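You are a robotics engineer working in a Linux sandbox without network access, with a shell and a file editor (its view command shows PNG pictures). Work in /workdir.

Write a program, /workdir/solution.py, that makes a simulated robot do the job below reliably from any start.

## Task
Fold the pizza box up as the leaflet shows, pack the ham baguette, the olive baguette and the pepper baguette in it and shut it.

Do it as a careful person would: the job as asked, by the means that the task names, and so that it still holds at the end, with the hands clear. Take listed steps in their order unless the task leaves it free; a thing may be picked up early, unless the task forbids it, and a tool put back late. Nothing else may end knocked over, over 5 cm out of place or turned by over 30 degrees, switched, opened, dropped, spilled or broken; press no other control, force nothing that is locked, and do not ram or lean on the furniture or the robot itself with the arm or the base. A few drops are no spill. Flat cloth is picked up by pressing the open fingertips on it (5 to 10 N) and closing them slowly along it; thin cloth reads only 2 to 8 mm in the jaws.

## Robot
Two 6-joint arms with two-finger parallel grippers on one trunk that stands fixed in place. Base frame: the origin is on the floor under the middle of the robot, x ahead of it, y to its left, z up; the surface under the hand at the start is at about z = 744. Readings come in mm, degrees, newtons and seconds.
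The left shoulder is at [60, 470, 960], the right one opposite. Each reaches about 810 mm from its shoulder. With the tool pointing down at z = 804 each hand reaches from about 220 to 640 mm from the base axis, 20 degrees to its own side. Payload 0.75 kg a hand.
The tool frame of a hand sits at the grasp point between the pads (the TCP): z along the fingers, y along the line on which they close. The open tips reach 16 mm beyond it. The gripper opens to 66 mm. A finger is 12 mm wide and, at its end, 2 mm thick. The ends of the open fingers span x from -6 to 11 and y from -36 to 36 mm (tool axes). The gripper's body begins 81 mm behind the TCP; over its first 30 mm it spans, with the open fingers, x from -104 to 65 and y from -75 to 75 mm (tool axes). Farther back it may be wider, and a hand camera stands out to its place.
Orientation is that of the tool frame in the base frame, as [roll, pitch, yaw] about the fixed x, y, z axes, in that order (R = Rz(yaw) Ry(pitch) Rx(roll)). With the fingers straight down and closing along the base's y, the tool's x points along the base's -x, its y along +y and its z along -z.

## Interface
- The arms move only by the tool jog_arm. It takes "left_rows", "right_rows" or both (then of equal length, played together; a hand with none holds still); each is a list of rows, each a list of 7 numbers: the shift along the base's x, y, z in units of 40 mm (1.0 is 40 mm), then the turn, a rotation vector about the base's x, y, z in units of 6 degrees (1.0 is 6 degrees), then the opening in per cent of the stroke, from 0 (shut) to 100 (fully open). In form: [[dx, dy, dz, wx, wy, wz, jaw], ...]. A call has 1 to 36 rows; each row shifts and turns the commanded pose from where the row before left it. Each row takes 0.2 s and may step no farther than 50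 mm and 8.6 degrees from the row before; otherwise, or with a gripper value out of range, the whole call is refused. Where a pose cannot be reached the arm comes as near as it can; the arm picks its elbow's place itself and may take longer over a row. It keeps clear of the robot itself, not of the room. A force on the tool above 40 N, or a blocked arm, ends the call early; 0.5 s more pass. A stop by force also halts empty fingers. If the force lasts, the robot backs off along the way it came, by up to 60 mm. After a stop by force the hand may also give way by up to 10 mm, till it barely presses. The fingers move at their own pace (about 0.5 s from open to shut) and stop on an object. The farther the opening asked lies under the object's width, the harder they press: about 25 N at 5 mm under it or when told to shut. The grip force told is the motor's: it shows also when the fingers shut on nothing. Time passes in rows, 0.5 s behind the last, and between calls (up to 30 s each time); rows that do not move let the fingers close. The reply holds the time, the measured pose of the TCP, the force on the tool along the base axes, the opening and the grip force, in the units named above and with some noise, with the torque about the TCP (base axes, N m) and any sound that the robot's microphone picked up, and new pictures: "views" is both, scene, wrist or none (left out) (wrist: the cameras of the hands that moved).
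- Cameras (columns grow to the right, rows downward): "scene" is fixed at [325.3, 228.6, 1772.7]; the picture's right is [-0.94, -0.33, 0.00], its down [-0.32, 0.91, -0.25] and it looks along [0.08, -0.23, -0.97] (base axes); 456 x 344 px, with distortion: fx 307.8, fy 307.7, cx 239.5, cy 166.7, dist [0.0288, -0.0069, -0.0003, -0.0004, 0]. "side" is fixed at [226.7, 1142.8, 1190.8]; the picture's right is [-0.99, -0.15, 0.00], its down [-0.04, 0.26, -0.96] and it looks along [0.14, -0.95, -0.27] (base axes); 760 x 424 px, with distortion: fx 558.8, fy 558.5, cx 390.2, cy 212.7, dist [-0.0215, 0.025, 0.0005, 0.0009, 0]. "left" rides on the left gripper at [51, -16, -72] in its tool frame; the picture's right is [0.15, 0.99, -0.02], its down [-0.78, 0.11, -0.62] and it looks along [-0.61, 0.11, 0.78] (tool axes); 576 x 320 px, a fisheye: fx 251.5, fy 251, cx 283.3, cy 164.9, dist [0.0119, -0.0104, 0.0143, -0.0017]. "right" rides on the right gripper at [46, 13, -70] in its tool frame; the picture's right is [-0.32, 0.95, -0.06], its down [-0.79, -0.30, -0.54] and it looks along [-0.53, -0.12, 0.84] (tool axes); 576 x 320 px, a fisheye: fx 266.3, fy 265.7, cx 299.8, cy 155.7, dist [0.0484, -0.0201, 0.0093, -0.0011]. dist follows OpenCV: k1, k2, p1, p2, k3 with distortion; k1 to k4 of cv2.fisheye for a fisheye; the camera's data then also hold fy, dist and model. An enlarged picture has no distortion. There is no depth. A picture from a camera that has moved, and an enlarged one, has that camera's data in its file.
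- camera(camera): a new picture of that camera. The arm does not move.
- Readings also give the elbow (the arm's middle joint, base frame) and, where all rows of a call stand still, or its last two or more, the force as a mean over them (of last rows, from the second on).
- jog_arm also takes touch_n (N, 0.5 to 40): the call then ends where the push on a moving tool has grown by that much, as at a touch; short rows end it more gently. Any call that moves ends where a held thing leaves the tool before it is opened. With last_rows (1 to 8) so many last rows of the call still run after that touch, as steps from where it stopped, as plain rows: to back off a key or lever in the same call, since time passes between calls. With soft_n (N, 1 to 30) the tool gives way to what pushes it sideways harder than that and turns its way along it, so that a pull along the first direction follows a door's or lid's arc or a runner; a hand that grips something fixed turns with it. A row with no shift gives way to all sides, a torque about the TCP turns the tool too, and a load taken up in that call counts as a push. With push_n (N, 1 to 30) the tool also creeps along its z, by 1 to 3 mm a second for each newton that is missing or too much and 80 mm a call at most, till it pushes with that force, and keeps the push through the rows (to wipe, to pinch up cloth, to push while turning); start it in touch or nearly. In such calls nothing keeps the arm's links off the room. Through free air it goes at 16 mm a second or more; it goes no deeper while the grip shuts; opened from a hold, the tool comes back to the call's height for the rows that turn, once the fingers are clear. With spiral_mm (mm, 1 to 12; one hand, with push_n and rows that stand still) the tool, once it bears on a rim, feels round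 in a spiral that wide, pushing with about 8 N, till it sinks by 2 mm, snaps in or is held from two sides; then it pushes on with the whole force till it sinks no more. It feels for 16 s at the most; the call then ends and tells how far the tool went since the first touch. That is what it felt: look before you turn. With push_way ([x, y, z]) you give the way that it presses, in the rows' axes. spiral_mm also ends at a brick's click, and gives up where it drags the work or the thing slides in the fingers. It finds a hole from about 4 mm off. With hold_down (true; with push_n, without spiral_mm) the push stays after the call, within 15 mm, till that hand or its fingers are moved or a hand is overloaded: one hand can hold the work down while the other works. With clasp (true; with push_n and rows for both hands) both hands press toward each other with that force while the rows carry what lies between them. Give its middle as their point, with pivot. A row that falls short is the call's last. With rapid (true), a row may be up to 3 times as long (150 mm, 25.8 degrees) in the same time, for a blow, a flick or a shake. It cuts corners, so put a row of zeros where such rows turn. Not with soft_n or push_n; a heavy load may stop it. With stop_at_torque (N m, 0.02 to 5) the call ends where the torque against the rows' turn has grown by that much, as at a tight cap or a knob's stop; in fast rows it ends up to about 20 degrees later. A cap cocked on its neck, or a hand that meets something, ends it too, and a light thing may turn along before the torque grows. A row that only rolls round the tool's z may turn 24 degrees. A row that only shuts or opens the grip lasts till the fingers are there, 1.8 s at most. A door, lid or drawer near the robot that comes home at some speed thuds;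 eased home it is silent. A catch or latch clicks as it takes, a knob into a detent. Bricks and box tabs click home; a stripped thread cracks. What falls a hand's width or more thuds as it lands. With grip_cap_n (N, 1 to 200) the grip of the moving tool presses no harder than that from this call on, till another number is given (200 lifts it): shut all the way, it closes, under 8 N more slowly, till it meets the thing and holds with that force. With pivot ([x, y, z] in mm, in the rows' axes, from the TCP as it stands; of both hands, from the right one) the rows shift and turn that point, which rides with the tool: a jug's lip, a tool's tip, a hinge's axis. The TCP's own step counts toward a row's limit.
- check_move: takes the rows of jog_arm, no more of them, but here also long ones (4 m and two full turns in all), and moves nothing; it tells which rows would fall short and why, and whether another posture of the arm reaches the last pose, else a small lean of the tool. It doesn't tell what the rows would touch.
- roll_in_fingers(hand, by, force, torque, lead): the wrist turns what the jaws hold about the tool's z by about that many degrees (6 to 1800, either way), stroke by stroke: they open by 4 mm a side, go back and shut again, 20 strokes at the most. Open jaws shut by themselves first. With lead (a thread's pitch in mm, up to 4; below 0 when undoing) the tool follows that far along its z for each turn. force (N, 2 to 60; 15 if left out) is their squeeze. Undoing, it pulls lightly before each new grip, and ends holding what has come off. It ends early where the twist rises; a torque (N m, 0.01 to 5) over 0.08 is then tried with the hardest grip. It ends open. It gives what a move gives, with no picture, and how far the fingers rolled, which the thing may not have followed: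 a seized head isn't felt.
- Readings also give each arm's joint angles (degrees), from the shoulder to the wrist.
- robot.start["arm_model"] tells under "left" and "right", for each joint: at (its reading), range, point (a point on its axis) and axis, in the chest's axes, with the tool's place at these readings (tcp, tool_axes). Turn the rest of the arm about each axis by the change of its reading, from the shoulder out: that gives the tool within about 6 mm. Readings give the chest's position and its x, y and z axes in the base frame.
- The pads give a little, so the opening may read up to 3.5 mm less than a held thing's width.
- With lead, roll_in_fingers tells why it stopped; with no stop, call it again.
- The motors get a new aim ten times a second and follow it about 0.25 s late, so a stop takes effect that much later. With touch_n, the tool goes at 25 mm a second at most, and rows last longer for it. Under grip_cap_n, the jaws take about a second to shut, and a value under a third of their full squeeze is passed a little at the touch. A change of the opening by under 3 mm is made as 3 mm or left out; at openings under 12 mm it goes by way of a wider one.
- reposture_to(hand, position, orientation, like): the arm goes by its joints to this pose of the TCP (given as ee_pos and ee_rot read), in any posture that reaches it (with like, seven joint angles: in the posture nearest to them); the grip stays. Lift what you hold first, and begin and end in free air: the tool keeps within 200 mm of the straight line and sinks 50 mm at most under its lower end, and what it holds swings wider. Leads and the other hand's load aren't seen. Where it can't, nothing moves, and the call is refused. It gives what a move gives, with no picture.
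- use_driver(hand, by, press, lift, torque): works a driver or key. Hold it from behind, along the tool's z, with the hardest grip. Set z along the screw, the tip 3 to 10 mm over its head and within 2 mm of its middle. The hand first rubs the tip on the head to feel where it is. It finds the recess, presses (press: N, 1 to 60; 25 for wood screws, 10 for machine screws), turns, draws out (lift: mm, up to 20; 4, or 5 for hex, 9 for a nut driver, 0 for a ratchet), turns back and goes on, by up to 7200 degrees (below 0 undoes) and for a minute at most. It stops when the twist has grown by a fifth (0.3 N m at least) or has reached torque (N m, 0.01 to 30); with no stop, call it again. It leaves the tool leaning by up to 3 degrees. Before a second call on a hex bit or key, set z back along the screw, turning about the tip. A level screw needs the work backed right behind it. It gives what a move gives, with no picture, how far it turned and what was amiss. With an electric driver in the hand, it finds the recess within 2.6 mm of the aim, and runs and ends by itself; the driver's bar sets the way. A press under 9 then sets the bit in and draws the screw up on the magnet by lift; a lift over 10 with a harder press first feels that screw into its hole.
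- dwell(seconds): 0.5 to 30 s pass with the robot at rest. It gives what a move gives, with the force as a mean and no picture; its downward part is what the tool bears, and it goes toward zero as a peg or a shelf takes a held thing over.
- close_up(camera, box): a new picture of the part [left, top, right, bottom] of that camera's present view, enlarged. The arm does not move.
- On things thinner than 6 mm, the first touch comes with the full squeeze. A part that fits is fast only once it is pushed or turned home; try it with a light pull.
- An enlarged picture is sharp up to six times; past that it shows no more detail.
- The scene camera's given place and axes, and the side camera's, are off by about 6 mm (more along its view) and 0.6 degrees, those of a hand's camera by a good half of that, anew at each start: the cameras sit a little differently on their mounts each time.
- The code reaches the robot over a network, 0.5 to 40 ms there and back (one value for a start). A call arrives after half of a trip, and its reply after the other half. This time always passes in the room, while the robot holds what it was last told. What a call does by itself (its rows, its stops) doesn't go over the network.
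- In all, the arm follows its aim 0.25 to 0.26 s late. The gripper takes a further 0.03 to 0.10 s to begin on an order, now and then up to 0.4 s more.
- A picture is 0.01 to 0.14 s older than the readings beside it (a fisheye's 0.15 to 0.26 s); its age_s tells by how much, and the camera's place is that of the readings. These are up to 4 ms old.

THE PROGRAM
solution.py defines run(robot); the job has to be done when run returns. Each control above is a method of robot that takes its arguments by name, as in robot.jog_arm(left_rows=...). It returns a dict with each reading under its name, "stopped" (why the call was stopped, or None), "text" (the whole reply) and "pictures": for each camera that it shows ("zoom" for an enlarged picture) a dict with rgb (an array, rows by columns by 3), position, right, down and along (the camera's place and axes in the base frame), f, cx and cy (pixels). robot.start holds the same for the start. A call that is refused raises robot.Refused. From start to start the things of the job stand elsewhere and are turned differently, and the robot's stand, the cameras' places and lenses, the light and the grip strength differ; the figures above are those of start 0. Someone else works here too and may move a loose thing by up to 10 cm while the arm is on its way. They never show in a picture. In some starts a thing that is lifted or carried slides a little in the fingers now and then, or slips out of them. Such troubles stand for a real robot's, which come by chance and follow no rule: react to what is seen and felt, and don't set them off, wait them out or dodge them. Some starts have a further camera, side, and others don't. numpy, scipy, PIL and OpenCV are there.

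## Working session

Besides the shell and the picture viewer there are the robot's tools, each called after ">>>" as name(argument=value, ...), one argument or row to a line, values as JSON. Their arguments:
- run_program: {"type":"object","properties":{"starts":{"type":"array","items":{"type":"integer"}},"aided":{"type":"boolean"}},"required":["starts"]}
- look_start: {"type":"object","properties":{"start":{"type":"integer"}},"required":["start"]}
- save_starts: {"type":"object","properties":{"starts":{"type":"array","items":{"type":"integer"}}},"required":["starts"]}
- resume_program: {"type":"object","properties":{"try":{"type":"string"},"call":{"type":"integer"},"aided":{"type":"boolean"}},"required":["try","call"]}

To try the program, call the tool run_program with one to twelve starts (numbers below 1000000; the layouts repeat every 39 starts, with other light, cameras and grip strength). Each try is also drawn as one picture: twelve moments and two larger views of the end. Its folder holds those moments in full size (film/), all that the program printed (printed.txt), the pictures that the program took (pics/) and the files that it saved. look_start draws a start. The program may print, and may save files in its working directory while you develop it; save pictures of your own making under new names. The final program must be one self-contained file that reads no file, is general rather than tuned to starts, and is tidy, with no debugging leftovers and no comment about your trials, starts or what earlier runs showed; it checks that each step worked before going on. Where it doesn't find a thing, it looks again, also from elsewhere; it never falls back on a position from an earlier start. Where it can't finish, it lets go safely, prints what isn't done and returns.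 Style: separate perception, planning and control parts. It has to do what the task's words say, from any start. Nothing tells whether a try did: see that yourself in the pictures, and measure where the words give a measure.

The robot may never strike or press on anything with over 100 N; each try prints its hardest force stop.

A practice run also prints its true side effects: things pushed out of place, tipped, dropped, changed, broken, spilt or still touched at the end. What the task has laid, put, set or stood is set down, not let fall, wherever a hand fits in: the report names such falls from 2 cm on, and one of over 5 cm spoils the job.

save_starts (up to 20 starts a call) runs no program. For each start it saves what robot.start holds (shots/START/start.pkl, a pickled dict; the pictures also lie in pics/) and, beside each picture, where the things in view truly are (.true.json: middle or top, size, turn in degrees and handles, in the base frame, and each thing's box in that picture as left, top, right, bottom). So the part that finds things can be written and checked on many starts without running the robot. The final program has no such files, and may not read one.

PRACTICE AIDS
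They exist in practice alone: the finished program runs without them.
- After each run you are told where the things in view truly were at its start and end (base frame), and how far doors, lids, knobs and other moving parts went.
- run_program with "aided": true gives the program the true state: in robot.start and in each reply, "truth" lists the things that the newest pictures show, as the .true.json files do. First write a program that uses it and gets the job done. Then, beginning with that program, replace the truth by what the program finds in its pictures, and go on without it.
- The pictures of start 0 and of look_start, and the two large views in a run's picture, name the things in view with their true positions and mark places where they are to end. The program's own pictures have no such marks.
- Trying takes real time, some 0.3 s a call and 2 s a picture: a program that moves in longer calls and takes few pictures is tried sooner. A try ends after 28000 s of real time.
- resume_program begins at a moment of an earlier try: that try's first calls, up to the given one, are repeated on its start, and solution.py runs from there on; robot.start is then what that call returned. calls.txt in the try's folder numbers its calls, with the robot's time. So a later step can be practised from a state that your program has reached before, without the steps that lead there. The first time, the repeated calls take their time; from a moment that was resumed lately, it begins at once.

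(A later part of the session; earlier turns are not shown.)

```bash
cd /workdir && cat src/g_job.py
```

```text
# ======================================================================================
# The job
# ======================================================================================

HOLD = 22.0
GENTLE_GRIP = 4.0
TRIES = 6
SLOTS = {"ham": 52.0, "olive": -4.0, "pepper": -60.0}
LOCKED = {"far": 90, "near": 90, "far front ear": 90, "near front ear": 90, "front": 90, "rim": 80, "inner": 99}
SHUT = {"back": 89, "lid": 91, "flap": 87, "far wing": 90, "near wing": 90, "far back ear": 90, "near back ear": 90}


class Job:
    def __init__(self, robot):
        self.rig = Rig(robot)
        self.eyes = Eyes(self.rig)
        self.room, self.on_table, self.surveyed = None, [], False
        self.loaves, self.packed = {}, set()

    @property
    def box(self):
        return self.eyes.tracker.box

    # ---- looking

    def survey(self):
        """Find the blank and the other things, and learn the cameras' colours and the arms' errors from the blank."""
        eyes = self.eyes
        first = [eyes.view(hand, self.rig.robot.start["pictures"][hand]) for hand in HANDS if not self.room]
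        self.look_round()
        for view in (eyes.take("scene"), *first):
            if eyes.update([view]):
                eyes.learn_colours(view)
        for hand in HANDS:
            for q in self.lookouts(hand, [self.box.at(0, y) for y in (-230, -80, 70)], 5):
                self.go({hand: q})
                eyes.learn_colours(self.look([hand])[-1])
        self.on_table, self.loaves = [], {}
        self.look_round()
        self.surveyed = True

    def lookouts(self, hand, targets, count):
        arm = self.rig.arms[hand]
        return most_varied(viewpoints(arm.chain, self.room, self.box, targets, (90, 170)), arm.q, count)

    def look(self, hands=HANDS):
        self.rig.call("dwell", seconds=0.5)
        views = [self.eyes.close_up(self.box.surface()), *map(self.eyes.take, hands)]
        if not self.eyes.update(views):
            raise Trouble("the box is not as it was")
        return views

    def look_round(self):
        """Swing the arms aside and find everything, wherever it may be."""
        eyes = self.eyes
        for outwards in (15, 35, -5):
            if self.room:
                self.go({hand: parked(hand, outwards) for hand in HANDS})
            else:
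                self.rig.swing(outwards)
            if (eyes.tracker and eyes.update([eyes.close_up(self.box.surface())])) or eyes.find_box():
                found = eyes.find_room({name: self.box.at(0, SLOTS[name]) if name in self.packed else loaf
                                        for name, loaf in self.loaves.items()})
                if found:
                    return self.furnish(*found)
        raise Trouble("the box, the leaflet and the three baguettes are not all in sight")

    def furnish(self, leaflet, tray, loaves):
        """Make the planner's room from the things found. The table reaches at least as far as things lay on it."""
        def block(pose, size, slanted=False):
            return upright_block(vec(*pose[:2], self.box.origin[2]), pose[3], size, slanted)

        outside = [loaf for loaf in loaves.values() if np.abs(self.box.local(loaf[:3])).max() > 96]
        self.on_table = self.on_table or [self.box.surface(), posed(rectangle(tray[1]), tray[0]),
                                          posed(rectangle(LEAFLET)[[0, 2]], leaflet)]
        self.loaves = loaves
        self.room = Room([PLATFORM, block(leaflet, LEAFLET, slanted=True)],
                         [block(*tray), *(block(loaf, LOAF + 12 * UP) for loaf in outside)],
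                         hull_block(np.concatenate(self.on_table)))

    def inspect(self):
        """Measure the creases that were worked on, looking from elsewhere till the first of them shows clearly."""
        eyes, views = self.eyes, self.look()
        if eyes.unsure:
            name, seen = eyes.unsure[0], list(views)
            middle = self.box.place(name, PANELS[name][3].mean(0))
            others = ((hand, q) for hand in HANDS for q in self.lookouts(hand, [middle], 3))
            while name not in eyes.find_folds(seen, eyes.unsure):
                hand, q = next(others, (None, None))
                if not hand:
                    raise Trouble(f"the {name} panel cannot be made out")
                self.go({hand: q})
                views = self.look([hand])
                seen += views
            eyes.unsure = ()
            eyes.update(views)

    def recover(self):
        """After any trouble: draw the hands back, and see how things stand."""
        self.rig.let_go(*(arm for arm in self.rig.arms.values() if arm.at_work))
        self.look_round()
        if self.eyes.unsure:
            self.inspect()

    # ---- getting ready for a stroke

    def go(self, goals):
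        """Take hands to their goals; one that has none keeps out of the way."""
        self.rig.travel(self.room, self.box, {hand: goals.get(hand, parked(hand)) for hand in HANDS})

    def plan(self, choose):
        """The plan that `choose` makes with a planner; the box is first slid elsewhere if that helps much."""
        def best(fineness):
            places = fineness and places_within_sliding(self.box, self.room, fineness)
            return choose(Planner(self.rig.chains, self.room, self.box, places))

        for good_enough in (3.2, 5, 8, 12, np.inf):
            here = best(0)
            if here.cost <= good_enough:
                break
            self.look_round()
            elsewhere = best(1)
            if elsewhere.cost > 6:
                elsewhere = min(elsewhere, best(3))
            if not elsewhere.cost < min(here.cost - 0.5, 0.85 * here.cost):
                break
            self.slide(elsewhere.box)
        if not np.isfinite(here.cost):
            raise Trouble("the hands find no room")
        return here

    def slide(self, goal):
        """Slide the box over the table, by a wall or, while it is flat, under two fingertips."""
        def stages(box):
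            return [Box(box.origin + t * (goal.origin - box.origin) * (1, 1, 0), box.yaw + t * (goal.yaw - box.yaw), box.folds)
                    for t in np.linspace(0, 1, 4)]

        hand, hold = Planner(self.rig.chains, self.room, self.box, stages(self.box)).for_sliding()
        self.go({hand: lifted(in_base_frame(hold.keys, self.box)[0], 45)})
        self.look([hand])
        arm, keys = self.rig.arms[hand], [in_base_frame(hold.keys, stage)[0] for stage in stages(self.box)]
        if self.box.standing():
            self.rig.follow(arm, [keys[0], *(replace(key, gap=0.0, step=10) for key in keys)])
        else:
            self.rig.press(arm, keys[0], 16)
            pull = arm.push + 7 * unit(keys[-1].tip - keys[0].tip)
            self.rig.follow(arm, [lifted(key, arm.aim.tip[2] - key.tip[2], push=pull, step=6) for key in keys])
        self.rig.let_go(arm)
        self.eyes.tracker.assume(Tracker.PLACE, (*goal.origin[:2], goal.yaw), (10, 10, 4))
        self.look([hand])

    # ---- folding

    def fold(self, make_strokes, make_holds, panels):
        """Fold whichever of the panels is the easiest to get at, while the other hand holds the box."""
        plan = self.plan(lambda planner: min(planner.with_holder(make_strokes(self.box.at_origin(), panel), make_holds)
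                                             for panel in panels))
        worker, holder = (self.rig.arms[hand] for hand in plan.hands)
        keys, (hold,) = (in_base_frame(stroke.keys, self.box) for stroke in plan.strokes)
        self.go({holder.name: lifted(hold, 45), worker.name: keys[0]})
        self.look()
        keys, (hold,) = (in_base_frame(stroke.keys, self.box) for stroke in plan.strokes)
        if hold.mark == "grip":
            grip = replace(hold, gap=0.0)
            self.rig.follow(holder, [hold, grip, grip, grip, replace(grip, push=-12 * UP)])
        else:
            self.rig.press(holder, hold, HOLD)
        self.eyes.unsure = plan.strokes[0].touches
        self.run_keys(worker, keys, holder)
        self.rig.let_go(holder)
        self.inspect()

    def run_keys(self, worker, keys, holder):
        """Go through keys, halting at marked ones: to take up where a touch was, to set a crease, to seat the tabs."""
        group, shift = [], np.zeros(3)
        for key in keys:
            group.append(replace(key, tip=key.tip + shift))
            if key.mark or key is keys[-1]:
                self.rig.follow(worker, group, holder)
                self.eyes.tracker.assume_folds({name: angle for done in group for name, angle in done.folds.items()})
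                group = []
                self.note(key, worker)
            if key.mark == "touch":
                way = unit(key.push * vec(1, 1, np.hypot(*key.push[:2]) < 1))
                shift += way * (way @ (worker.pose[0] - key.tip - shift))
            if key.mark == "crease":
                self.rig.reach(worker)
            if key.mark in ("crease", "set"):
                self.rig.call("dwell", seconds=5)
            if key.mark == "tabs":
                self.seat_tabs(worker, holder)

    def seat_tabs(self, worker, holder):
        """Squeeze the double wall shut, then hold it lightly so that the tabs can drop into their slots."""
        grip = worker.aim
        for push in ((0, 0, 5), (0, 6, 5), (0, 12, 5), (0, 12, -8), (0, 18, 5)):
            if worker.width > 10:
                self.rig.follow(worker, [replace(grip, push=self.box.rot @ push)] * 4, holder)
                self.note(grip, worker)
        for squeeze, tilt in ((10, 0), (9, 4), (7, 4), (7, 0), (6, 6)):
            if self.rig.clicks < 2:
                key = replace(grip, rot=turn(tilt * self.box.rot[:, 0]) @ grip.rot, push=-8 * UP)
                self.rig.follow(worker, [key] * 10, holder, grip_cap_n=squeeze)
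                self.note(grip, worker)
        self.rig.follow(worker, [replace(grip, gap=16.0)], holder, grip_cap_n=200)
        if self.rig.clicks >= 2:
            self.eyes.tracker.locked, self.eyes.unsure = LOCKED, ()

    # ---- packing

    def lies_packed(self, name):
        x, y, _ = self.box.local(posed(loaf_outline(*LOAF[:2]), self.loaves[name])).T
        return np.abs(x).max() < 80 and y.max() < 88 and np.abs(y - SLOTS[name]).max() < LOAF[1] / 2 + 14

    def pack(self, name):
        """Lay a baguette in its place in the box; it is put back if the box has gone meanwhile."""
        plan = self.plan(lambda planner: planner.for_packing(self.loaves[name], SLOTS[name]))
        (hand,), (stroke,), loaf = plan.hands, plan.strokes, self.loaves[name]
        arm, (hover, *keys, _, _) = self.rig.arms[hand], in_base_frame(stroke.keys, plan.box)
        self.go({hand: hover})
        self.rig.call("dwell", seconds=0.5)
        seen = self.eyes.find_loaf(hand, loaf)
        if seen is None:
            raise Trouble("it is not where it was")
        rot = rz(seen[3] - loaf[3])
        keys[:3] = [replace(key, tip=seen[:3] + rot @ (key.tip - loaf[:3]), rot=rot @ key.rot) for key in keys[:3]]
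        way = [replace(key, gap=0.0) for key in keys[1:]]
        self.rig.follow(arm, keys[:2])
        self.rig.play({arm: [(arm.q_aim + arm.zero_error, 0.0, np.zeros(3))] * 3}, grip_cap_n=GENTLE_GRIP)
        self.note(way[0], arm)
        if not 25 < arm.width < 56:
            raise Trouble("the jaws have missed it")
        self.rig.follow(arm, way[1:], carrying=True)
        try:
            self.look([hand])
        except Trouble:
            self.rig.follow(arm, way[::-1], carrying=True)
            raise
        above, down, away = in_base_frame(stroke.keys[-3:], self.box)
        self.rig.follow(arm, [replace(above, gap=0.0), lifted(down, -2, gap=0.0, step=6)], carrying=True)
        self.note(down, arm)
        loose = replace(arm.aim, gap=arm.width + 10)
        self.rig.follow(arm, [loose, loose, loose, replace(away, gap=loose.gap)])
        self.packed.add(name)
        self.look_round()

    # ---- shutting

    def is_shut(self):
        return not self.eyes.unsure and self.box.place("lid", PANELS["flap"][1])[2] < self.box.origin[2] + 58 and self.box.folds["lid"] > 70

    def shut(self):
        """The hands take turns: each goes on till it holds the box or the lid for the other."""
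        def go_on(arm, keys):
            count = [*(key.mark for key in keys), "over"].index("over") + 1
            self.run_keys(arm, keys[:count], left if arm is right else right)
            del keys[:count]

        left, right = self.rig.arms.values()
        parts = stop_strokes(), swing_strokes(self.box.at_origin()), tuck_strokes(self.box.at_origin())
        plan = self.plan(lambda planner: planner.in_turn(parts, ("left", "right", "left")))
        self.go({hand: in_base_frame(stroke.keys, self.box)[0] for hand, stroke in zip(HANDS, plan.strokes)})
        self.look()
        stop, swing, tuck = (in_base_frame(stroke.keys, self.box) for stroke in plan.strokes)
        self.eyes.unsure = ("lid", "back")
        for arm, keys in ((left, stop), (right, swing), (left, stop)):
            go_on(arm, keys)
        self.rig.travel(self.room, self.box, {"left": tuck.pop(0)})
        for arm, keys in ((left, tuck), (right, swing), (left, tuck), (right, swing)):
            go_on(arm, keys)
        self.eyes.tracker.assume_folds(SHUT)
        self.go({})
        self.rig.call("dwell", seconds=5)
        self.inspect()

    # ---- the steps

    def steps(self):
        """What is to be done, in order: each step's name, a test of whether it is done, and a try at it."""
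        def folding(name, make_strokes, panels, enough):
            def left():
                return [panel for panel in panels if self.box.folds[panel] < enough]

            return name, lambda: not left(), lambda: self.fold(make_strokes, hold_strokes, left())

        def packing(name):
            return f"packing the {name} baguette", lambda: self.lies_packed(name), lambda: self.pack(name)

        return [("finding the things", lambda: self.surveyed, self.survey),
                folding("raising the sides", side_strokes, ("near", "far"), 66),
                folding("turning the front ears in", ear_strokes, ("near front ear", "far front ear"), 52),
                folding("raising the front wall", front_strokes, ("front",), 25),
                ("locking the front wall", lambda: self.eyes.tracker.locked, lambda: self.fold(roll_strokes, side_holds, ["inner"])),
                folding("turning the back ears in", ear_strokes, ("near back ear", "far back ear"), 72),
                folding("raising the back wall", back_strokes, ("back",), 20),
                folding("turning the wings in", wing_strokes, ("near wing", "far wing"), 45),
                folding("creasing the wings", pinch_strokes, ("near wing", "far wing"), 84),
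                folding("turning the flap in", flap_strokes, ("flap",), 36),
                *map(packing, SLOTS),
                ("shutting the box", self.is_shut, self.shut)]

    def achieve(self, name, done, attempt):
        for _ in range(TRIES):
            try:
                if done():
                    return
                attempt()
            except (Trouble, self.rig.robot.Refused) as trouble:
                print(f"Trouble in {name}: {trouble}")
                self.recover()
        if not done():
            raise Trouble("it does not come right")

    def give_up(self):
        """Let go and draw back, as far as that can be done."""
        with suppress(Trouble, self.rig.robot.Refused):
            self.rig.let_go(*(arm for arm in self.rig.arms.values() if arm.at_work))
            if self.room:
                self.go({})


def run(robot):
    job = Job(robot)
    steps = job.steps()
    try:
        while steps:
            job.achieve(*steps[0])
            del steps[0]
        print("The box is folded, packed and shut.")
    except (Trouble, robot.Refused) as trouble:
        print(f"Not done: {', '.join(name for name, _, _ in steps)} ({trouble}).")
        job.give_up()
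```

```bash
cd /workdir && cat src/c_see.py | head -300
```

```text
# ======================================================================================
# Perception: pictures, and the things on the table
# ======================================================================================

TABLE_HEIGHT = 742.0
LEAFLET = vec(420, 193, 265)
TRAY = vec(161, 261, 28)
LOAF = vec(125, 44, 16)


def grid(*axes):
    return np.stack(np.meshgrid(*axes, indexing="ij"), -1).reshape(-1, len(axes)).astype(float)


def ramp(values, low, high):
    return np.clip((values - low) / (high - low), 0, 1)


def sample(image, pixels):
    return map_coordinates(image, [pixels[..., 1], pixels[..., 0]], order=1)


def paint(image, pixels, value):
    cv2.fillConvexPoly(image, cv2.convexHull(np.int32(pixels.round())), value)


class Picture:
    """A picture with its camera's pose, and maps of what its pixels show, judged against the table's colour.

    Warmth is 0 for the table, 1 for the card and more for the food; dark pixels are neither tan nor clear.
    """

    def __init__(self, data, white=None, card=0.42):
        self.position, self.axes = vec(*data["position"]), np.c_[data["right"], data["down"], data["along"]]
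        self.focal, self.centre = vec(data["f"], data.get("fy", data["f"])), vec(data["cx"], data["cy"])
        self.fisheye, self.dist = data.get("model") == "fisheye", data.get("dist", np.zeros(5))
        rgb = cv2.GaussianBlur(np.float32(data["rgb"]), (0, 0), 0.7)
        self.white, self.card = self.table_colour(rgb) if white is None else white, card
        self.red, self.green, self.blue = np.moveaxis(rgb / self.white + 0.06, -1, 0)
        self.warmth = np.log(self.red / self.blue) / card
        self.tan = ramp(self.warmth, 0.33, 0.67) * ramp(self.red, 0.26, 0.34)
        self.clear = ramp(self.warmth, 0.67, 0.33) * ramp(self.red, 0.42, 0.52)
        self.food = ramp(self.warmth, 1.15, 1.5) * self.tan

    def table_colour(self, rgb):
        pixels = self.project(grid(range(250, 700, 10), range(-450, 450, 10), [TABLE_HEIGHT]))
        colours = np.stack([sample(channel, pixels) for channel in np.moveaxis(rgb, -1, 0)], -1)
        blue = colours[:, 2]
        return np.median(colours[blue >= np.percentile(blue[blue > 0], 75)], axis=0)

    def project(self, points):
        local, k = (points - self.position) @ self.axes, self.dist
        radius = np.hypot(local[..., 0], local[..., 1]) + 1e-9
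        if self.fisheye:
            r = np.arctan2(radius, local[..., 2])
            r = r * np.polyval([*k[3::-1], 1], np.minimum(r, 1.5) ** 2)
        else:
            r = radius / np.maximum(local[..., 2], 1)
            r = r * np.polyval([k[4], k[1], k[0], 1], np.minimum(r, 1.2) ** 2)
        return self.centre + self.focal * local[..., :2] * (r / radius)[..., None]

    def scale(self, points):
        """Pixels to a millimetre."""
        return self.focal[0] / np.linalg.norm(points - self.position, axis=-1)

    @cached_property
    def grain(self):
        """Strength and doubled direction of the edges in and round the card, and where they can be told."""
        known = cv2.erode(np.minimum(self.tan + self.clear, 1), np.ones((5, 5)))
        slopes = [np.gradient(cv2.GaussianBlur(image, (0, 0), 0.8)) for image in (np.log(self.red), 0.4 * self.warmth)]
        doubled = sum((x + 1j * y) ** 2 for y, x in slopes)
        doubled *= known * cv2.dilate(self.tan, np.ones((5, 5))) / (np.abs(doubled) + 0.035 ** 2)
        return [cv2.GaussianBlur(part, (0, 0), 1.5) for part in (doubled.real, doubled.imag, known)]

    def across(self, points, tangents, outwards):
        """Where edges lie in the picture, their outward normals there, and the pixels they move a millimetre."""
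        pixels = self.project(points)
        rates = self.project(points[:, None] + 0.1 * np.eye(3)) / 0.1 - pixels[:, None] / 0.1
        normals = unit((tangents[:, None] @ rates)[:, 0, ::-1] * (1, -1))
        rates = (rates @ normals[..., None])[..., 0]
        signs = np.sign((rates * outwards).sum(1))[:, None]
        return pixels, signs * normals, signs * rates


def find_steps(image, inside, outside, pixels, normals, reach, least):
    """How far along each normal the image steps down from `inside` to `outside`; NaN where it doesn't."""
    offsets = np.arange(-np.ceil(np.max(reach)) - 3, np.ceil(np.max(reach)) + 3.1, 0.5)
    lines = pixels[:, None] + offsets[:, None] * normals[:, None]
    aside = 2 * normals[:, None, ::-1] * (1, -1)
    one, other = (values[:, 3:-9] - values[:, 9:-3] for values in sample(image, np.array([lines + aside, lines - aside])))
    drops, offsets = (one + other) / 2, offsets[6:-6]
    valid = ((sample(inside, lines[:, :-12]) > 0.5) & (sample(outside, lines[:, 12:]) > 0.5)
             & (np.minimum(one, other) > np.maximum(least, 0.6 * drops)) & (np.abs(offsets) <= np.c_[reach]))
    peaks = (valid * drops * (1 - 0.5 * np.abs(offsets) / np.c_[reach])).argmax(1)
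    weights = np.maximum(drops, 0) ** 4 * (np.abs(offsets - offsets[peaks, None]) <= 2) + 1e-12
    return np.where(valid.any(1), weights @ offsets / weights.sum(1), np.nan)


def finger_edges():
    """Points, tangents and outward normals of the open fingers' outline, as the hand's camera sees it."""
    edges = np.array([[(13.5, 45.1, -24), (8.5, 35.2, 0), (1, 0, 0)], [(8.5, 33, 0.8), (-1.7, 33, 0.8), (0, 0, 1)],
                      [(-1.7, 33, 0), (-6, 33, -24), (-1, 0, 0)]])
    return np.array([(a + t * (b - a), unit(b - a), out) for a, b, out in np.r_[edges, edges * (1, -1, 1)]
                     for t in np.linspace(0.2, 0.8, 7)]).transpose(1, 0, 2)


def camera_mount(picture, tip, rot):
    """Place and axes of a hand's camera in the tool's axes, set right by the fingertips; and whether they showed."""
    points, tangents, outwards = finger_edges() @ rot.T
    shift, dark = np.zeros(3), ramp(picture.red, 0.45, 0.35)
    for reach in (28, 20, 12, 6, 3, 3):
        pixels, normals, rates = picture.across(tip + shift + points, tangents, outwards)
        offsets = find_steps(-picture.red, dark, 1 - dark, pixels, normals, reach, 0.08)
        weights = np.nan_to_num(1 / (1 + (2 * offsets / reach) ** 2))
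        shift += np.linalg.solve(rates.T * weights @ rates + np.eye(3) / 9,
                                 rates.T @ (weights * np.nan_to_num(offsets)) - shift / 9)
    return ((picture.position - tip - shift) @ rot, rot.T @ picture.axes), weights.mean() > 0.6


def posed(points, poses):
    """Points set down at each of several poses (x, y, z, yaw)."""
    c, s = cos(poses[..., 3:]), sin(poses[..., 3:])
    x, y, z = points.T
    return poses[..., None, :3] + np.stack([c * x - s * y, s * x + c * y, z + 0 * c], -1)


class Pattern:
    """Points on a thing, and points beside it, by which it is found in a map of a picture."""

    def __init__(self, inside, outside):
        self.points = np.r_[inside, outside]
        self.weights = np.r_[np.full(len(inside), 1 / len(inside)), np.full(len(outside), -1 / len(outside))]

    def score(self, picture, image, poses):
        return np.concatenate([sample(image, picture.project(posed(self.points, part))) @ self.weights
                               for part in np.array_split(poses, len(poses) // 2000 + 1)])

    def find(self, picture, image, poses, step, swing):
        """The best pose, and its score, from first guesses that lie `step` mm and `swing` degrees apart."""
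        moves = grid(*[(-1, 0, 1)] * 2, [0], (-1, 0, 1))
        scale = picture.scale(poses[:, :3].mean(0))
        for level in range(6):
            scores = self.score(picture, cv2.GaussianBlur(image, (0, 0), scale * max(step / 2, 3)), poses)
            best = poses[np.argsort(-scores)[:24 >> level or 1]]
            step, swing = step / 2, swing / 2
            poses = (best[:, None] + moves * (step, step, 0, swing)).reshape(-1, 4)
        return best[0], scores.max()


def around(centre, reach, step, yaws):
    offsets = np.arange(-reach, reach + 1, step)
    return np.r_[centre, 0] + grid(offsets, offsets, [0], yaws)


def find_leaflet(picture, image, height):
    """The leaflet's pose, by its three rows of drawings and the paper between them."""
    def on_sheet(places):
        return np.array([(x, rise * cos(60) - LEAFLET[1] / 2, rise * sin(60)) for x, rise in places])

    drawings = [*product((-153, -50, 48, 150), (140, 225)), *product((-160, -130, -45, -5, 110, 144), (45, 62))]
    paper = [*product((-195, -101, 0, 99, 195), (100, 182, 270)), *product((-90, 50, 72, 180, 198), (25, 50, 75))]
    guesses = grid(range(460, 1000, 16), range(-640, 640, 16), [height], range(-138, -41, 8))
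    return Pattern(on_sheet(drawings), on_sheet(paper)).find(picture, image, guesses, 16, 8)


def loaf_outline(length, width):
    """Points round a baguette."""
    angles, straight = np.arange(15, 360, 30), (length - width) / 2
    ends = np.c_[np.sign(cos(angles)) * straight + width / 2 * cos(angles), width / 2 * sin(angles), 0 * angles]
    return np.r_[ends, grid(np.linspace(-0.8, 0.8, 7) * straight, (-width / 2, width / 2), [0])]


def find_loaves(picture, guesses, count=3):
    """The poses of the baguettes that lie near any of the guesses."""
    pattern, image, loaves = Pattern(loaf_outline(112, 34), loaf_outline(138, 54)), picture.food.copy(), []
    while len(loaves) < count:
        pose, score = pattern.find(picture, image, guesses, 12, 15)
        if score < 0.3:
            break
        loaves.append(pose)
        paint(image, picture.project(posed(pattern.points, pose)), 0)
    return loaves


def name_loaves(picture, loaves):
    """Tell three baguettes apart: ham is the least yellow, and pepper greener than olive."""
    tops = picture.project(posed(grid(range(-45, 46, 2), range(-10, 11, 2), [7]), np.array(loaves)))
    red, green, blue = (sample(channel, tops) for channel in (picture.red, picture.green, picture.blue))
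    ham = np.percentile(green / blue, 25, axis=1).argmin()
    olive, pepper = sorted({0, 1, 2} - {ham}, key=lambda i: np.percentile(green[i] / red[i] * green[i], 25))
    return {"ham": loaves[ham], "olive": loaves[olive], "pepper": loaves[pepper]}


def follow_loaves(loaves, expected):
    """Tell baguettes apart by where they were last, allowing that one has been moved."""
    def strain(order):
        return sum(np.linalg.norm(loaf[:2] - place[:2]) ** 0.5 for loaf, place in zip(order, expected.values()))

    return dict(zip(expected, min(permutations(loaves), key=strain)))


def rectangle(size, count=2):
    along = np.linspace(-0.5, 0.5, count)
    return np.r_[grid((-0.5, 0.5), along, [0]), grid(along, (-0.5, 0.5), [0])] * size


def find_tray(picture, centre, reach):
    """The tray's pose, score and size, by its dark rim."""
    image, guesses = -np.minimum(picture.red, 0.9), around(centre, reach, 8, range(-90, 90, 6))
    finds = [(*Pattern(rectangle(size - 4, 12), rectangle(size + 14, 12)).find(picture, image, guesses, 8, 6), size)
             for size in np.outer(np.linspace(0.9, 1.1, 6), TRAY)]
    return max(finds, key=lambda find: find[1])


# ======================================================================================
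# Perception: the box's pose and folds, and the errors of cameras and arms
# ======================================================================================


def lineage(name):
    return [name, *lineage(PANELS[name][0])] if PANELS[name][0] else []


def slab_planes(outline):
    normals = np.cross(unit(np.roll(outline, -1, 0) - outline), UP)
    planes = np.r_[np.c_[normals, (normals * outline).sum(1)], [(0, 0, 1, CARD / 2), (0, 0, -1, CARD / 2)]]
    return np.resize(planes, (9, 4))


PANEL_NAMES = list(PANELS)
SLABS = np.array([slab_planes(panel[3]) for panel in PANELS.values()])
MOVED_BY = np.array([[other in lineage(name) for other in PANELS] for name in PANELS])
EDGES = np.concatenate([np.insert(np.hstack(outline_points(panel[3], 7)), 6, i, axis=1)
                        for i, panel in enumerate(PANELS.values())])


def moved_with(names):
    """Which panels move when the named creases do."""
    return MOVED_BY[:, [PANEL_NAMES.index(name) for name in names]].any(1)


class Contour:
    """Points on the edges of the box's panels that are in sight from `eye`."""

    def __init__(self, box, eye, panels=None):
        rots, shifts = (np.array(parts) for parts in zip(*map(box.frame, PANELS)))
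        self.normals = SLABS[..., :3] @ rots.transpose(0, 2, 1)
        self.heights = SLABS[..., 3] + (self.normals @ (shifts - eye)[..., None])[..., 0]
        edges = EDGES if panels is None else EDGES[panels[EDGES[:, 6].astype(int)]]
        panel = edges[:, 6].astype(int)
        points, outwards = ((rots[panel] @ edges[:, i:i + 3, None])[..., 0] for i in (0, 3))
        faces, rays = rots[panel, :, 2], points + shifts[panel] - eye
        rays += CARD / 2 * faces * np.sign((rays * faces).sum(1) * -(rays * outwards).sum(1))[:, None]
        tangents = np.cross(faces, outwards)
        aside = unit(np.cross(tangents, rays))
        aside *= np.sign((aside * outwards).sum(1))[:, None]
        lengths = np.linalg.norm(rays, axis=1)
        near, far = (self.hits(unit(rays + np.c_[room] * aside)) for room in (0.5, 1.5 + lengths / 200))
        depth = np.minimum(near, far)
        turned = np.abs((faces * rots[depth.argmin(1), :, 2]).sum(1)) < cos(25)
        seen = (near.min(1) > lengths - 3) & (turned | (depth.min(1) > lengths + 12))
        self.points, self.tangents, self.outwards = (v[seen] for v in (eye + rays, tangents, aside))
        self.panel, self.against_table = panel[seen], np.isinf(depth.min(1))[seen]

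    def hits(self, rays):
        """How far each ray goes till it meets each panel."""
        slopes = (rays @ self.normals.reshape(-1, 3).T).reshape(len(rays), -1, 9) + 1e-12
        lengths = self.heights / slopes
        enter, leave = np.where(slopes < 0, lengths, 0).max(2), np.where(slopes > 0, lengths, np.inf).min(2)
        return np.where(enter < leave, enter, np.inf)


def box_pattern(box, picture):
    contour = Contour(box, picture.position)
    return Pattern(*(box.local(contour.points + room * contour.outwards)[contour.against_table][::2] for room in (-7, 7)))


def fold_evidence(box, pictures, name):
    """How well a panel, and those that hang on it, match the edges in the pictures."""
    total = 0.0
    for picture in pictures:
        contour = Contour(box, picture.position, MOVED_BY[:, PANEL_NAMES.index(name)])
        pixels, normals, _ = picture.across(contour.points, contour.tangents, contour.outwards)
        (x, y), (straight, slanted, known) = normals.T, (sample(part, pixels) for part in picture.grain)
        inside, outside = (picture.project(contour.points + room * contour.outwards) for room in (-2.5, 4))
        wrong = sample(picture.clear, inside) + contour.against_table * sample(picture.tan, outside)
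        spacing = np.linalg.norm(picture.project(contour.points + 7 * contour.tangents) - pixels, axis=1)
        total += np.minimum(spacing / 5, 1) @ (straight * (x * x - y * y) + slanted * 2 * x * y - 0.15 * known - 0.3 * wrong)
    return total


def find_fold(box, pictures, name):
    """A crease's angle, and by how much it matches better than clearly different ones."""
    def scores(angles):
        return np.array([fold_evidence(box.folded({name: a}), pictures, name) - abs(a - box.folds[name]) / 60 for a in angles])

    angles = np.arange(-60 if "ear" in name else -12 * (len(lineage(name)) > 1), 151, 3.0)
    coarse = scores(angles)
```

```bash
cd /workdir && cat src/c_see.py | tail -n +301
```

```text
    near = angles[coarse.argmax()] + np.arange(-2, 2.1, 1)
    fine = scores(near)
    best = near[fine.argmax()]
    return best, fine.max() - coarse[np.abs(angles - best) > 12].max()


def box_mask(box, picture):
    mask = np.zeros(picture.red.shape, np.uint8)
    for i, (name, panel) in enumerate(PANELS.items()):
        outline = np.linspace(panel[3], np.roll(panel[3], -1, 0), 8, endpoint=False, axis=1).reshape(-1, 3)
        for face in (-CARD / 2, CARD / 2):
            pixels = np.clip(picture.project(box.place(name, outline + face * UP)), -5000, 5000)
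            cv2.fillPoly(mask, [np.int32(16 * pixels)], 1, shift=4)
    return mask


def twists(points, axes):
    """Velocity at the origin and rate of turn, for a degree about each axis."""
    return np.radians(np.c_[np.cross(points, axes), axes])


class Tracker:
    """A Kalman filter over the box's pose and folds, the scene camera's mount, and the arms' joint errors.

    An arm's error has a lasting part, and a passing one that changes with its posture.
    """

    POSE, PLACE, FOLDS, SCENE = np.r_[:4], np.r_[0, 1, 3], np.r_[4:19], np.r_[19:25]
    LASTING = {"left": np.r_[25:31], "right": np.r_[31:37]}
    PASSING = {"left": np.r_[37:43], "right": np.r_[43:49]}
    PLAY = vec(0.15, 0.15, 0.2, 0.4, 0.3, 0.5)

    def __init__(self, chains, pose):
        self.chains, self.mean, self.locked = chains, np.r_[pose, np.zeros(45)], {}
        self.cov = np.diag(np.r_[30, 30, 8, 5, [0.3] * 15, 6, 6, 10, [0.6] * 3, [1.5, 1, 1, 4, 2, 4] * 2,
                                 self.PLAY, self.PLAY] ** 2)

    @property
    def box(self):
        return Box(self.mean[:3], self.mean[3], zip(PANELS, self.mean[self.FOLDS]))

    def joint_error(self, hand):
        return self.mean[self.LASTING[hand]] + self.mean[self.PASSING[hand]]

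    def assume(self, which, values, spread):
        """Forget what was known of some numbers."""
        self.mean[which], self.cov[which], self.cov[:, which] = values, 0, 0
        self.loosen(which, spread)

    def loosen(self, which, spread):
        self.cov[which, which] += np.square(spread)

    def assume_folds(self, folds):
        self.mean[self.FOLDS] = list(self.box.folded(folds).folds.values())

    def predict(self):
        """Allow for what happens between two looks: the arms move, the box shifts, and creases give."""
        self.assume_folds(self.locked)
        raised = moved_with(compress(PANELS, np.abs(self.mean[self.FOLDS]) > 5))
        loose = raised & ~np.isin(PANEL_NAMES, list(self.locked))
        self.assume(self.FOLDS, raised * self.mean[self.FOLDS], np.where(loose, 3, 0.4))
        self.loosen(self.PLACE, (7, 7, 2))
        for hand in HANDS:
            self.assume(self.PASSING[hand], 0, self.PLAY)

    def place_camera(self, view):
        """Put a view's camera where it is now thought to be; returns how each number moves it."""
        moves = np.zeros((len(self.mean), 6))
        if view.camera in HANDS:
            points, axes, tcp, rot = self.chains[view.camera].frames(view.joints + self.joint_error(view.camera))
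            view.picture.position, view.picture.axes = tcp + rot @ (view.mount[0] + TIP * UP), rot @ view.mount[1]
            moves[self.LASTING[view.camera]] = moves[self.PASSING[view.camera]] = twists(points, axes)
        else:
            shift, swing = self.mean[self.SCENE].reshape(2, 3)
            view.picture.position, view.picture.axes = view.mount[0] + shift, turn(swing) @ view.mount[1]
            moves[self.SCENE] = np.r_[np.eye(3, 6), twists(view.picture.position, np.eye(3))]
        return moves

    def measure(self, view, panels, part):
        """The outline's offsets (in units of their noise), how each number changes them, and which are not hidden."""
        moves, box, picture = -self.place_camera(view), self.box, view.picture
        moves[self.POSE] = np.r_[np.eye(3, 6), twists(box.origin, UP[None])]
        middles, axes = zip(*map(box.crease, PANEL_NAMES[1:]))
        moves[self.FOLDS[1:]] = twists(np.array(middles), -np.array(axes)[:, :, 1])
        contour = Contour(box, picture.position, panels)
        pixels, normals, rates = picture.across(contour.points, contour.tangents, contour.outwards)
        known = picture.tan + picture.clear
        use = contour.against_table & (sample(known, pixels + 3 * normals) * sample(known, pixels - 3 * normals) > 0.6)
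        slopes = np.c_[rates, np.cross(contour.points, rates)][use] @ moves.T
        slopes[:, self.FOLDS] *= MOVED_BY[contour.panel[use]]
        if not use.any():
            return np.zeros(0), slopes, np.zeros(0)
        noise = np.hypot(0.7, 0.7 * picture.scale(contour.points[use]))
        reach = 2.5 * noise + part * np.minimum(2.5 * np.sqrt((slopes @ self.cov * slopes).sum(1)), 50)
        offsets = find_steps(picture.warmth, picture.tan * (picture.warmth < 1.6), picture.clear,
                             pixels[use], normals[use], reach, 0.15)
        return offsets / noise, slopes / noise[:, None], reach / noise

    def fit(self, views, panels=None):
        """Update from the box's outline; returns the share of it that matches, and the new covariance."""
        prior, information = self.mean.copy(), np.linalg.inv(self.cov)
        for part in (1, 1, 0.6, 0.35, 0.2, 0.1, 0, 0):
            measured = [self.measure(view, panels, part) for view in views]
            offsets, slopes, reach = (np.concatenate(parts) for parts in zip(*measured))
            weights = np.nan_to_num(0.25 / (1 + (2.5 * offsets / reach) ** 2) ** 2) / (reach / 2.5)
            total = information + slopes.T * weights @ slopes
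            self.mean += np.linalg.solve(total, slopes.T @ (weights * np.nan_to_num(offsets))
                                         + information @ (prior - self.mean))
        return [np.abs(m[0]) < 1.5 for m in measured], np.linalg.inv(total)


@dataclass
class View:
    camera: str
    picture: Picture
    mount: tuple
    joints: np.ndarray = None


class Eyes:
    """Takes pictures, and keeps each camera's colours and mount, and which creases have moved unseen."""

    def __init__(self, rig):
        self.rig, self.tracker, self.tray, self.unsure = rig, None, None, ()
        self.colours, self.mounts = {}, {}
        self.overview = self.view("scene", rig.robot.start["pictures"]["scene"]).picture

    def view(self, camera, data):
        picture = Picture(data, *self.colours.get(camera, ()))
        self.colours[camera] = picture.white, picture.card
        view = View(camera, picture, (picture.position, picture.axes))
        if camera in HANDS:
            arm = self.rig.arms[camera]
            mount, sure = self.mounts.get(camera) or camera_mount(picture, *arm.chain.tip_pose(arm.q_read))
            self.mounts[camera] = sure and (mount, sure)
            view = View(camera, picture, mount, arm.q_read)
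        if self.tracker:
            self.tracker.place_camera(view)
        return view

    def take(self, camera):
        return self.view(camera, self.rig.call("camera", camera=camera)["pictures"][camera])

    def close_up(self, points):
        pixels, size = self.overview.project(points), vec(*self.overview.red.shape[::-1])
        half = size * min((np.ptp(pixels, axis=0) / 2 / size).max() + 0.05, 0.5)
        middle = np.clip((pixels.min(0) + pixels.max(0)) / 2, half, size - half)
        reply = self.rig.call("close_up", camera="scene", box=[int(v) for v in (*middle - half, *middle + half)])
        return self.view("scene", reply["pictures"]["zoom"])

    def learn_colours(self, view):
        """Take the colours of card and table from both sides of the blank's outline."""
        picture = view.picture
        contour = Contour(self.tracker.box, picture.position)
        card, table = (sample(picture.warmth, pixels)[sample(shown, pixels) > 0.5] for pixels, shown in (
            (picture.project(contour.points - 12 * contour.outwards), picture.tan),
            (picture.project(contour.points + 12 * contour.outwards), picture.clear)))
        if min(len(card), len(table)) > 30:
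            cast = np.exp(np.median(table) * picture.card * vec(0.5, 0, -0.5))
            self.colours[view.camera] = picture.white * cast, picture.card * (np.median(card) - np.median(table))

    def update(self, views):
        """Fit the box to the views and tell whether it matches the first; others that it doesn't are left out."""
        tracker = self.tracker
        tracker.predict()
        before = tracker.mean.copy()
        while True:
            matches, cov = tracker.fit(views, ~moved_with(self.unsure))
            first, *shares = [(match.sum() + 8) / (len(match) + 8) for match in matches]
            if min(shares, default=1) > 0.6:
                break
            tracker.mean = before.copy()
            views = views[:1] + [view for view, share in zip(views[1:], shares) if share > min(shares)]
        if first < 0.72 or sum(map(sum, matches)) < 30:
            tracker.mean = before
            return False
        tracker.cov = cov
        for hand, arm in self.rig.arms.items():
            arm.zero_error = tracker.joint_error(hand)
        return True

    def find_folds(self, views, names):
        """Measure the named creases and those that hang on them; returns the ones that showed clearly."""
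        clear = []
        for name in compress(PANELS, moved_with(names)):
            if name not in self.tracker.locked:
                angle, margin = find_fold(self.tracker.box, [view.picture for view in views], name)
                if margin > 3.5:
                    self.tracker.assume_folds({name: angle})
                    clear.append(name)
        return clear

    def find_box(self):
        """Search the whole table for the box, in about the shape that it is thought to have."""
        picture, known = self.take("scene").picture, self.tracker
        box = known.box if known else Box(vec(400, 0, TABLE_HEIGHT), 0)
        yaws = box.yaw + (np.arange(-42, 43, 6) if known else np.arange(-180, 180, 6))
        guesses = grid(range(180, 680, 16), range(-480, 400, 16), box.origin[2:], yaws)
        pose, score = box_pattern(box, picture).find(picture, picture.tan - picture.clear, guesses, 16, 6)
        if score < 0.6:
            return False
        self.tracker = known or Tracker(self.rig.chains, pose)
        before = self.tracker.mean.copy()
        self.tracker.assume(Tracker.PLACE, pose[Tracker.PLACE], (15, 15, 4))
        views = [self.close_up(self.tracker.box.surface())]
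        if self.update(views):
            return True
        if known:
            self.tracker.fit(views, ~moved_with(self.unsure))
            self.find_folds(views, PANELS)
            if self.update(views):
                return True
        self.tracker.mean = before
        self.tracker = known
        return False

    def find_room(self, expected):
        """The leaflet's pose, the tray's pose and size, and the baguettes' poses by name."""
        box, picture = self.tracker.box, self.take("scene").picture
        guesses = grid(range(160, 760, 12), range(-600, 600, 12), [box.origin[2] + LOAF[2]], range(0, 180, 15))
        loaves, others = find_loaves(picture, guesses), box_mask(box, picture)
        for loaf in loaves:
            paint(others, picture.project(posed(loaf_outline(150, 70), loaf)), 1)
        leaflet, score = find_leaflet(picture, (picture.tan - picture.clear) * (1 - others), box.origin[2])
        if score < 0.9 or not loaves:
            return None
        near = np.array(loaves if self.tray is None else [*loaves, self.tray])[:, :2]
        guesses = guesses[cKDTree(near).query(guesses[:, :2])[0] < 150]
        picture = self.close_up(guesses[:, :3]).picture
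        loaves = find_loaves(picture, guesses)
        if len(loaves) < 3:
            return None
        centre = np.mean(loaves, axis=0) if self.tray is None else self.tray
        self.tray, _, size = find_tray(picture, vec(*centre[:2], box.origin[2] + 11), 104)
        return leaflet, (self.tray, size), follow_loaves(loaves, expected) if expected else name_loaves(picture, loaves)

    def find_loaf(self, hand, loaf):
        """A baguette's pose as the hand's camera sees it, if it still lies about where it did."""
        found = find_loaves(self.take(hand).picture, around(loaf[:3], 12, 12, loaf[3] + vec(-15, 0, 15)), 1)
        return found[0] if found and np.linalg.norm(found[0] - loaf) < 18 else None
```

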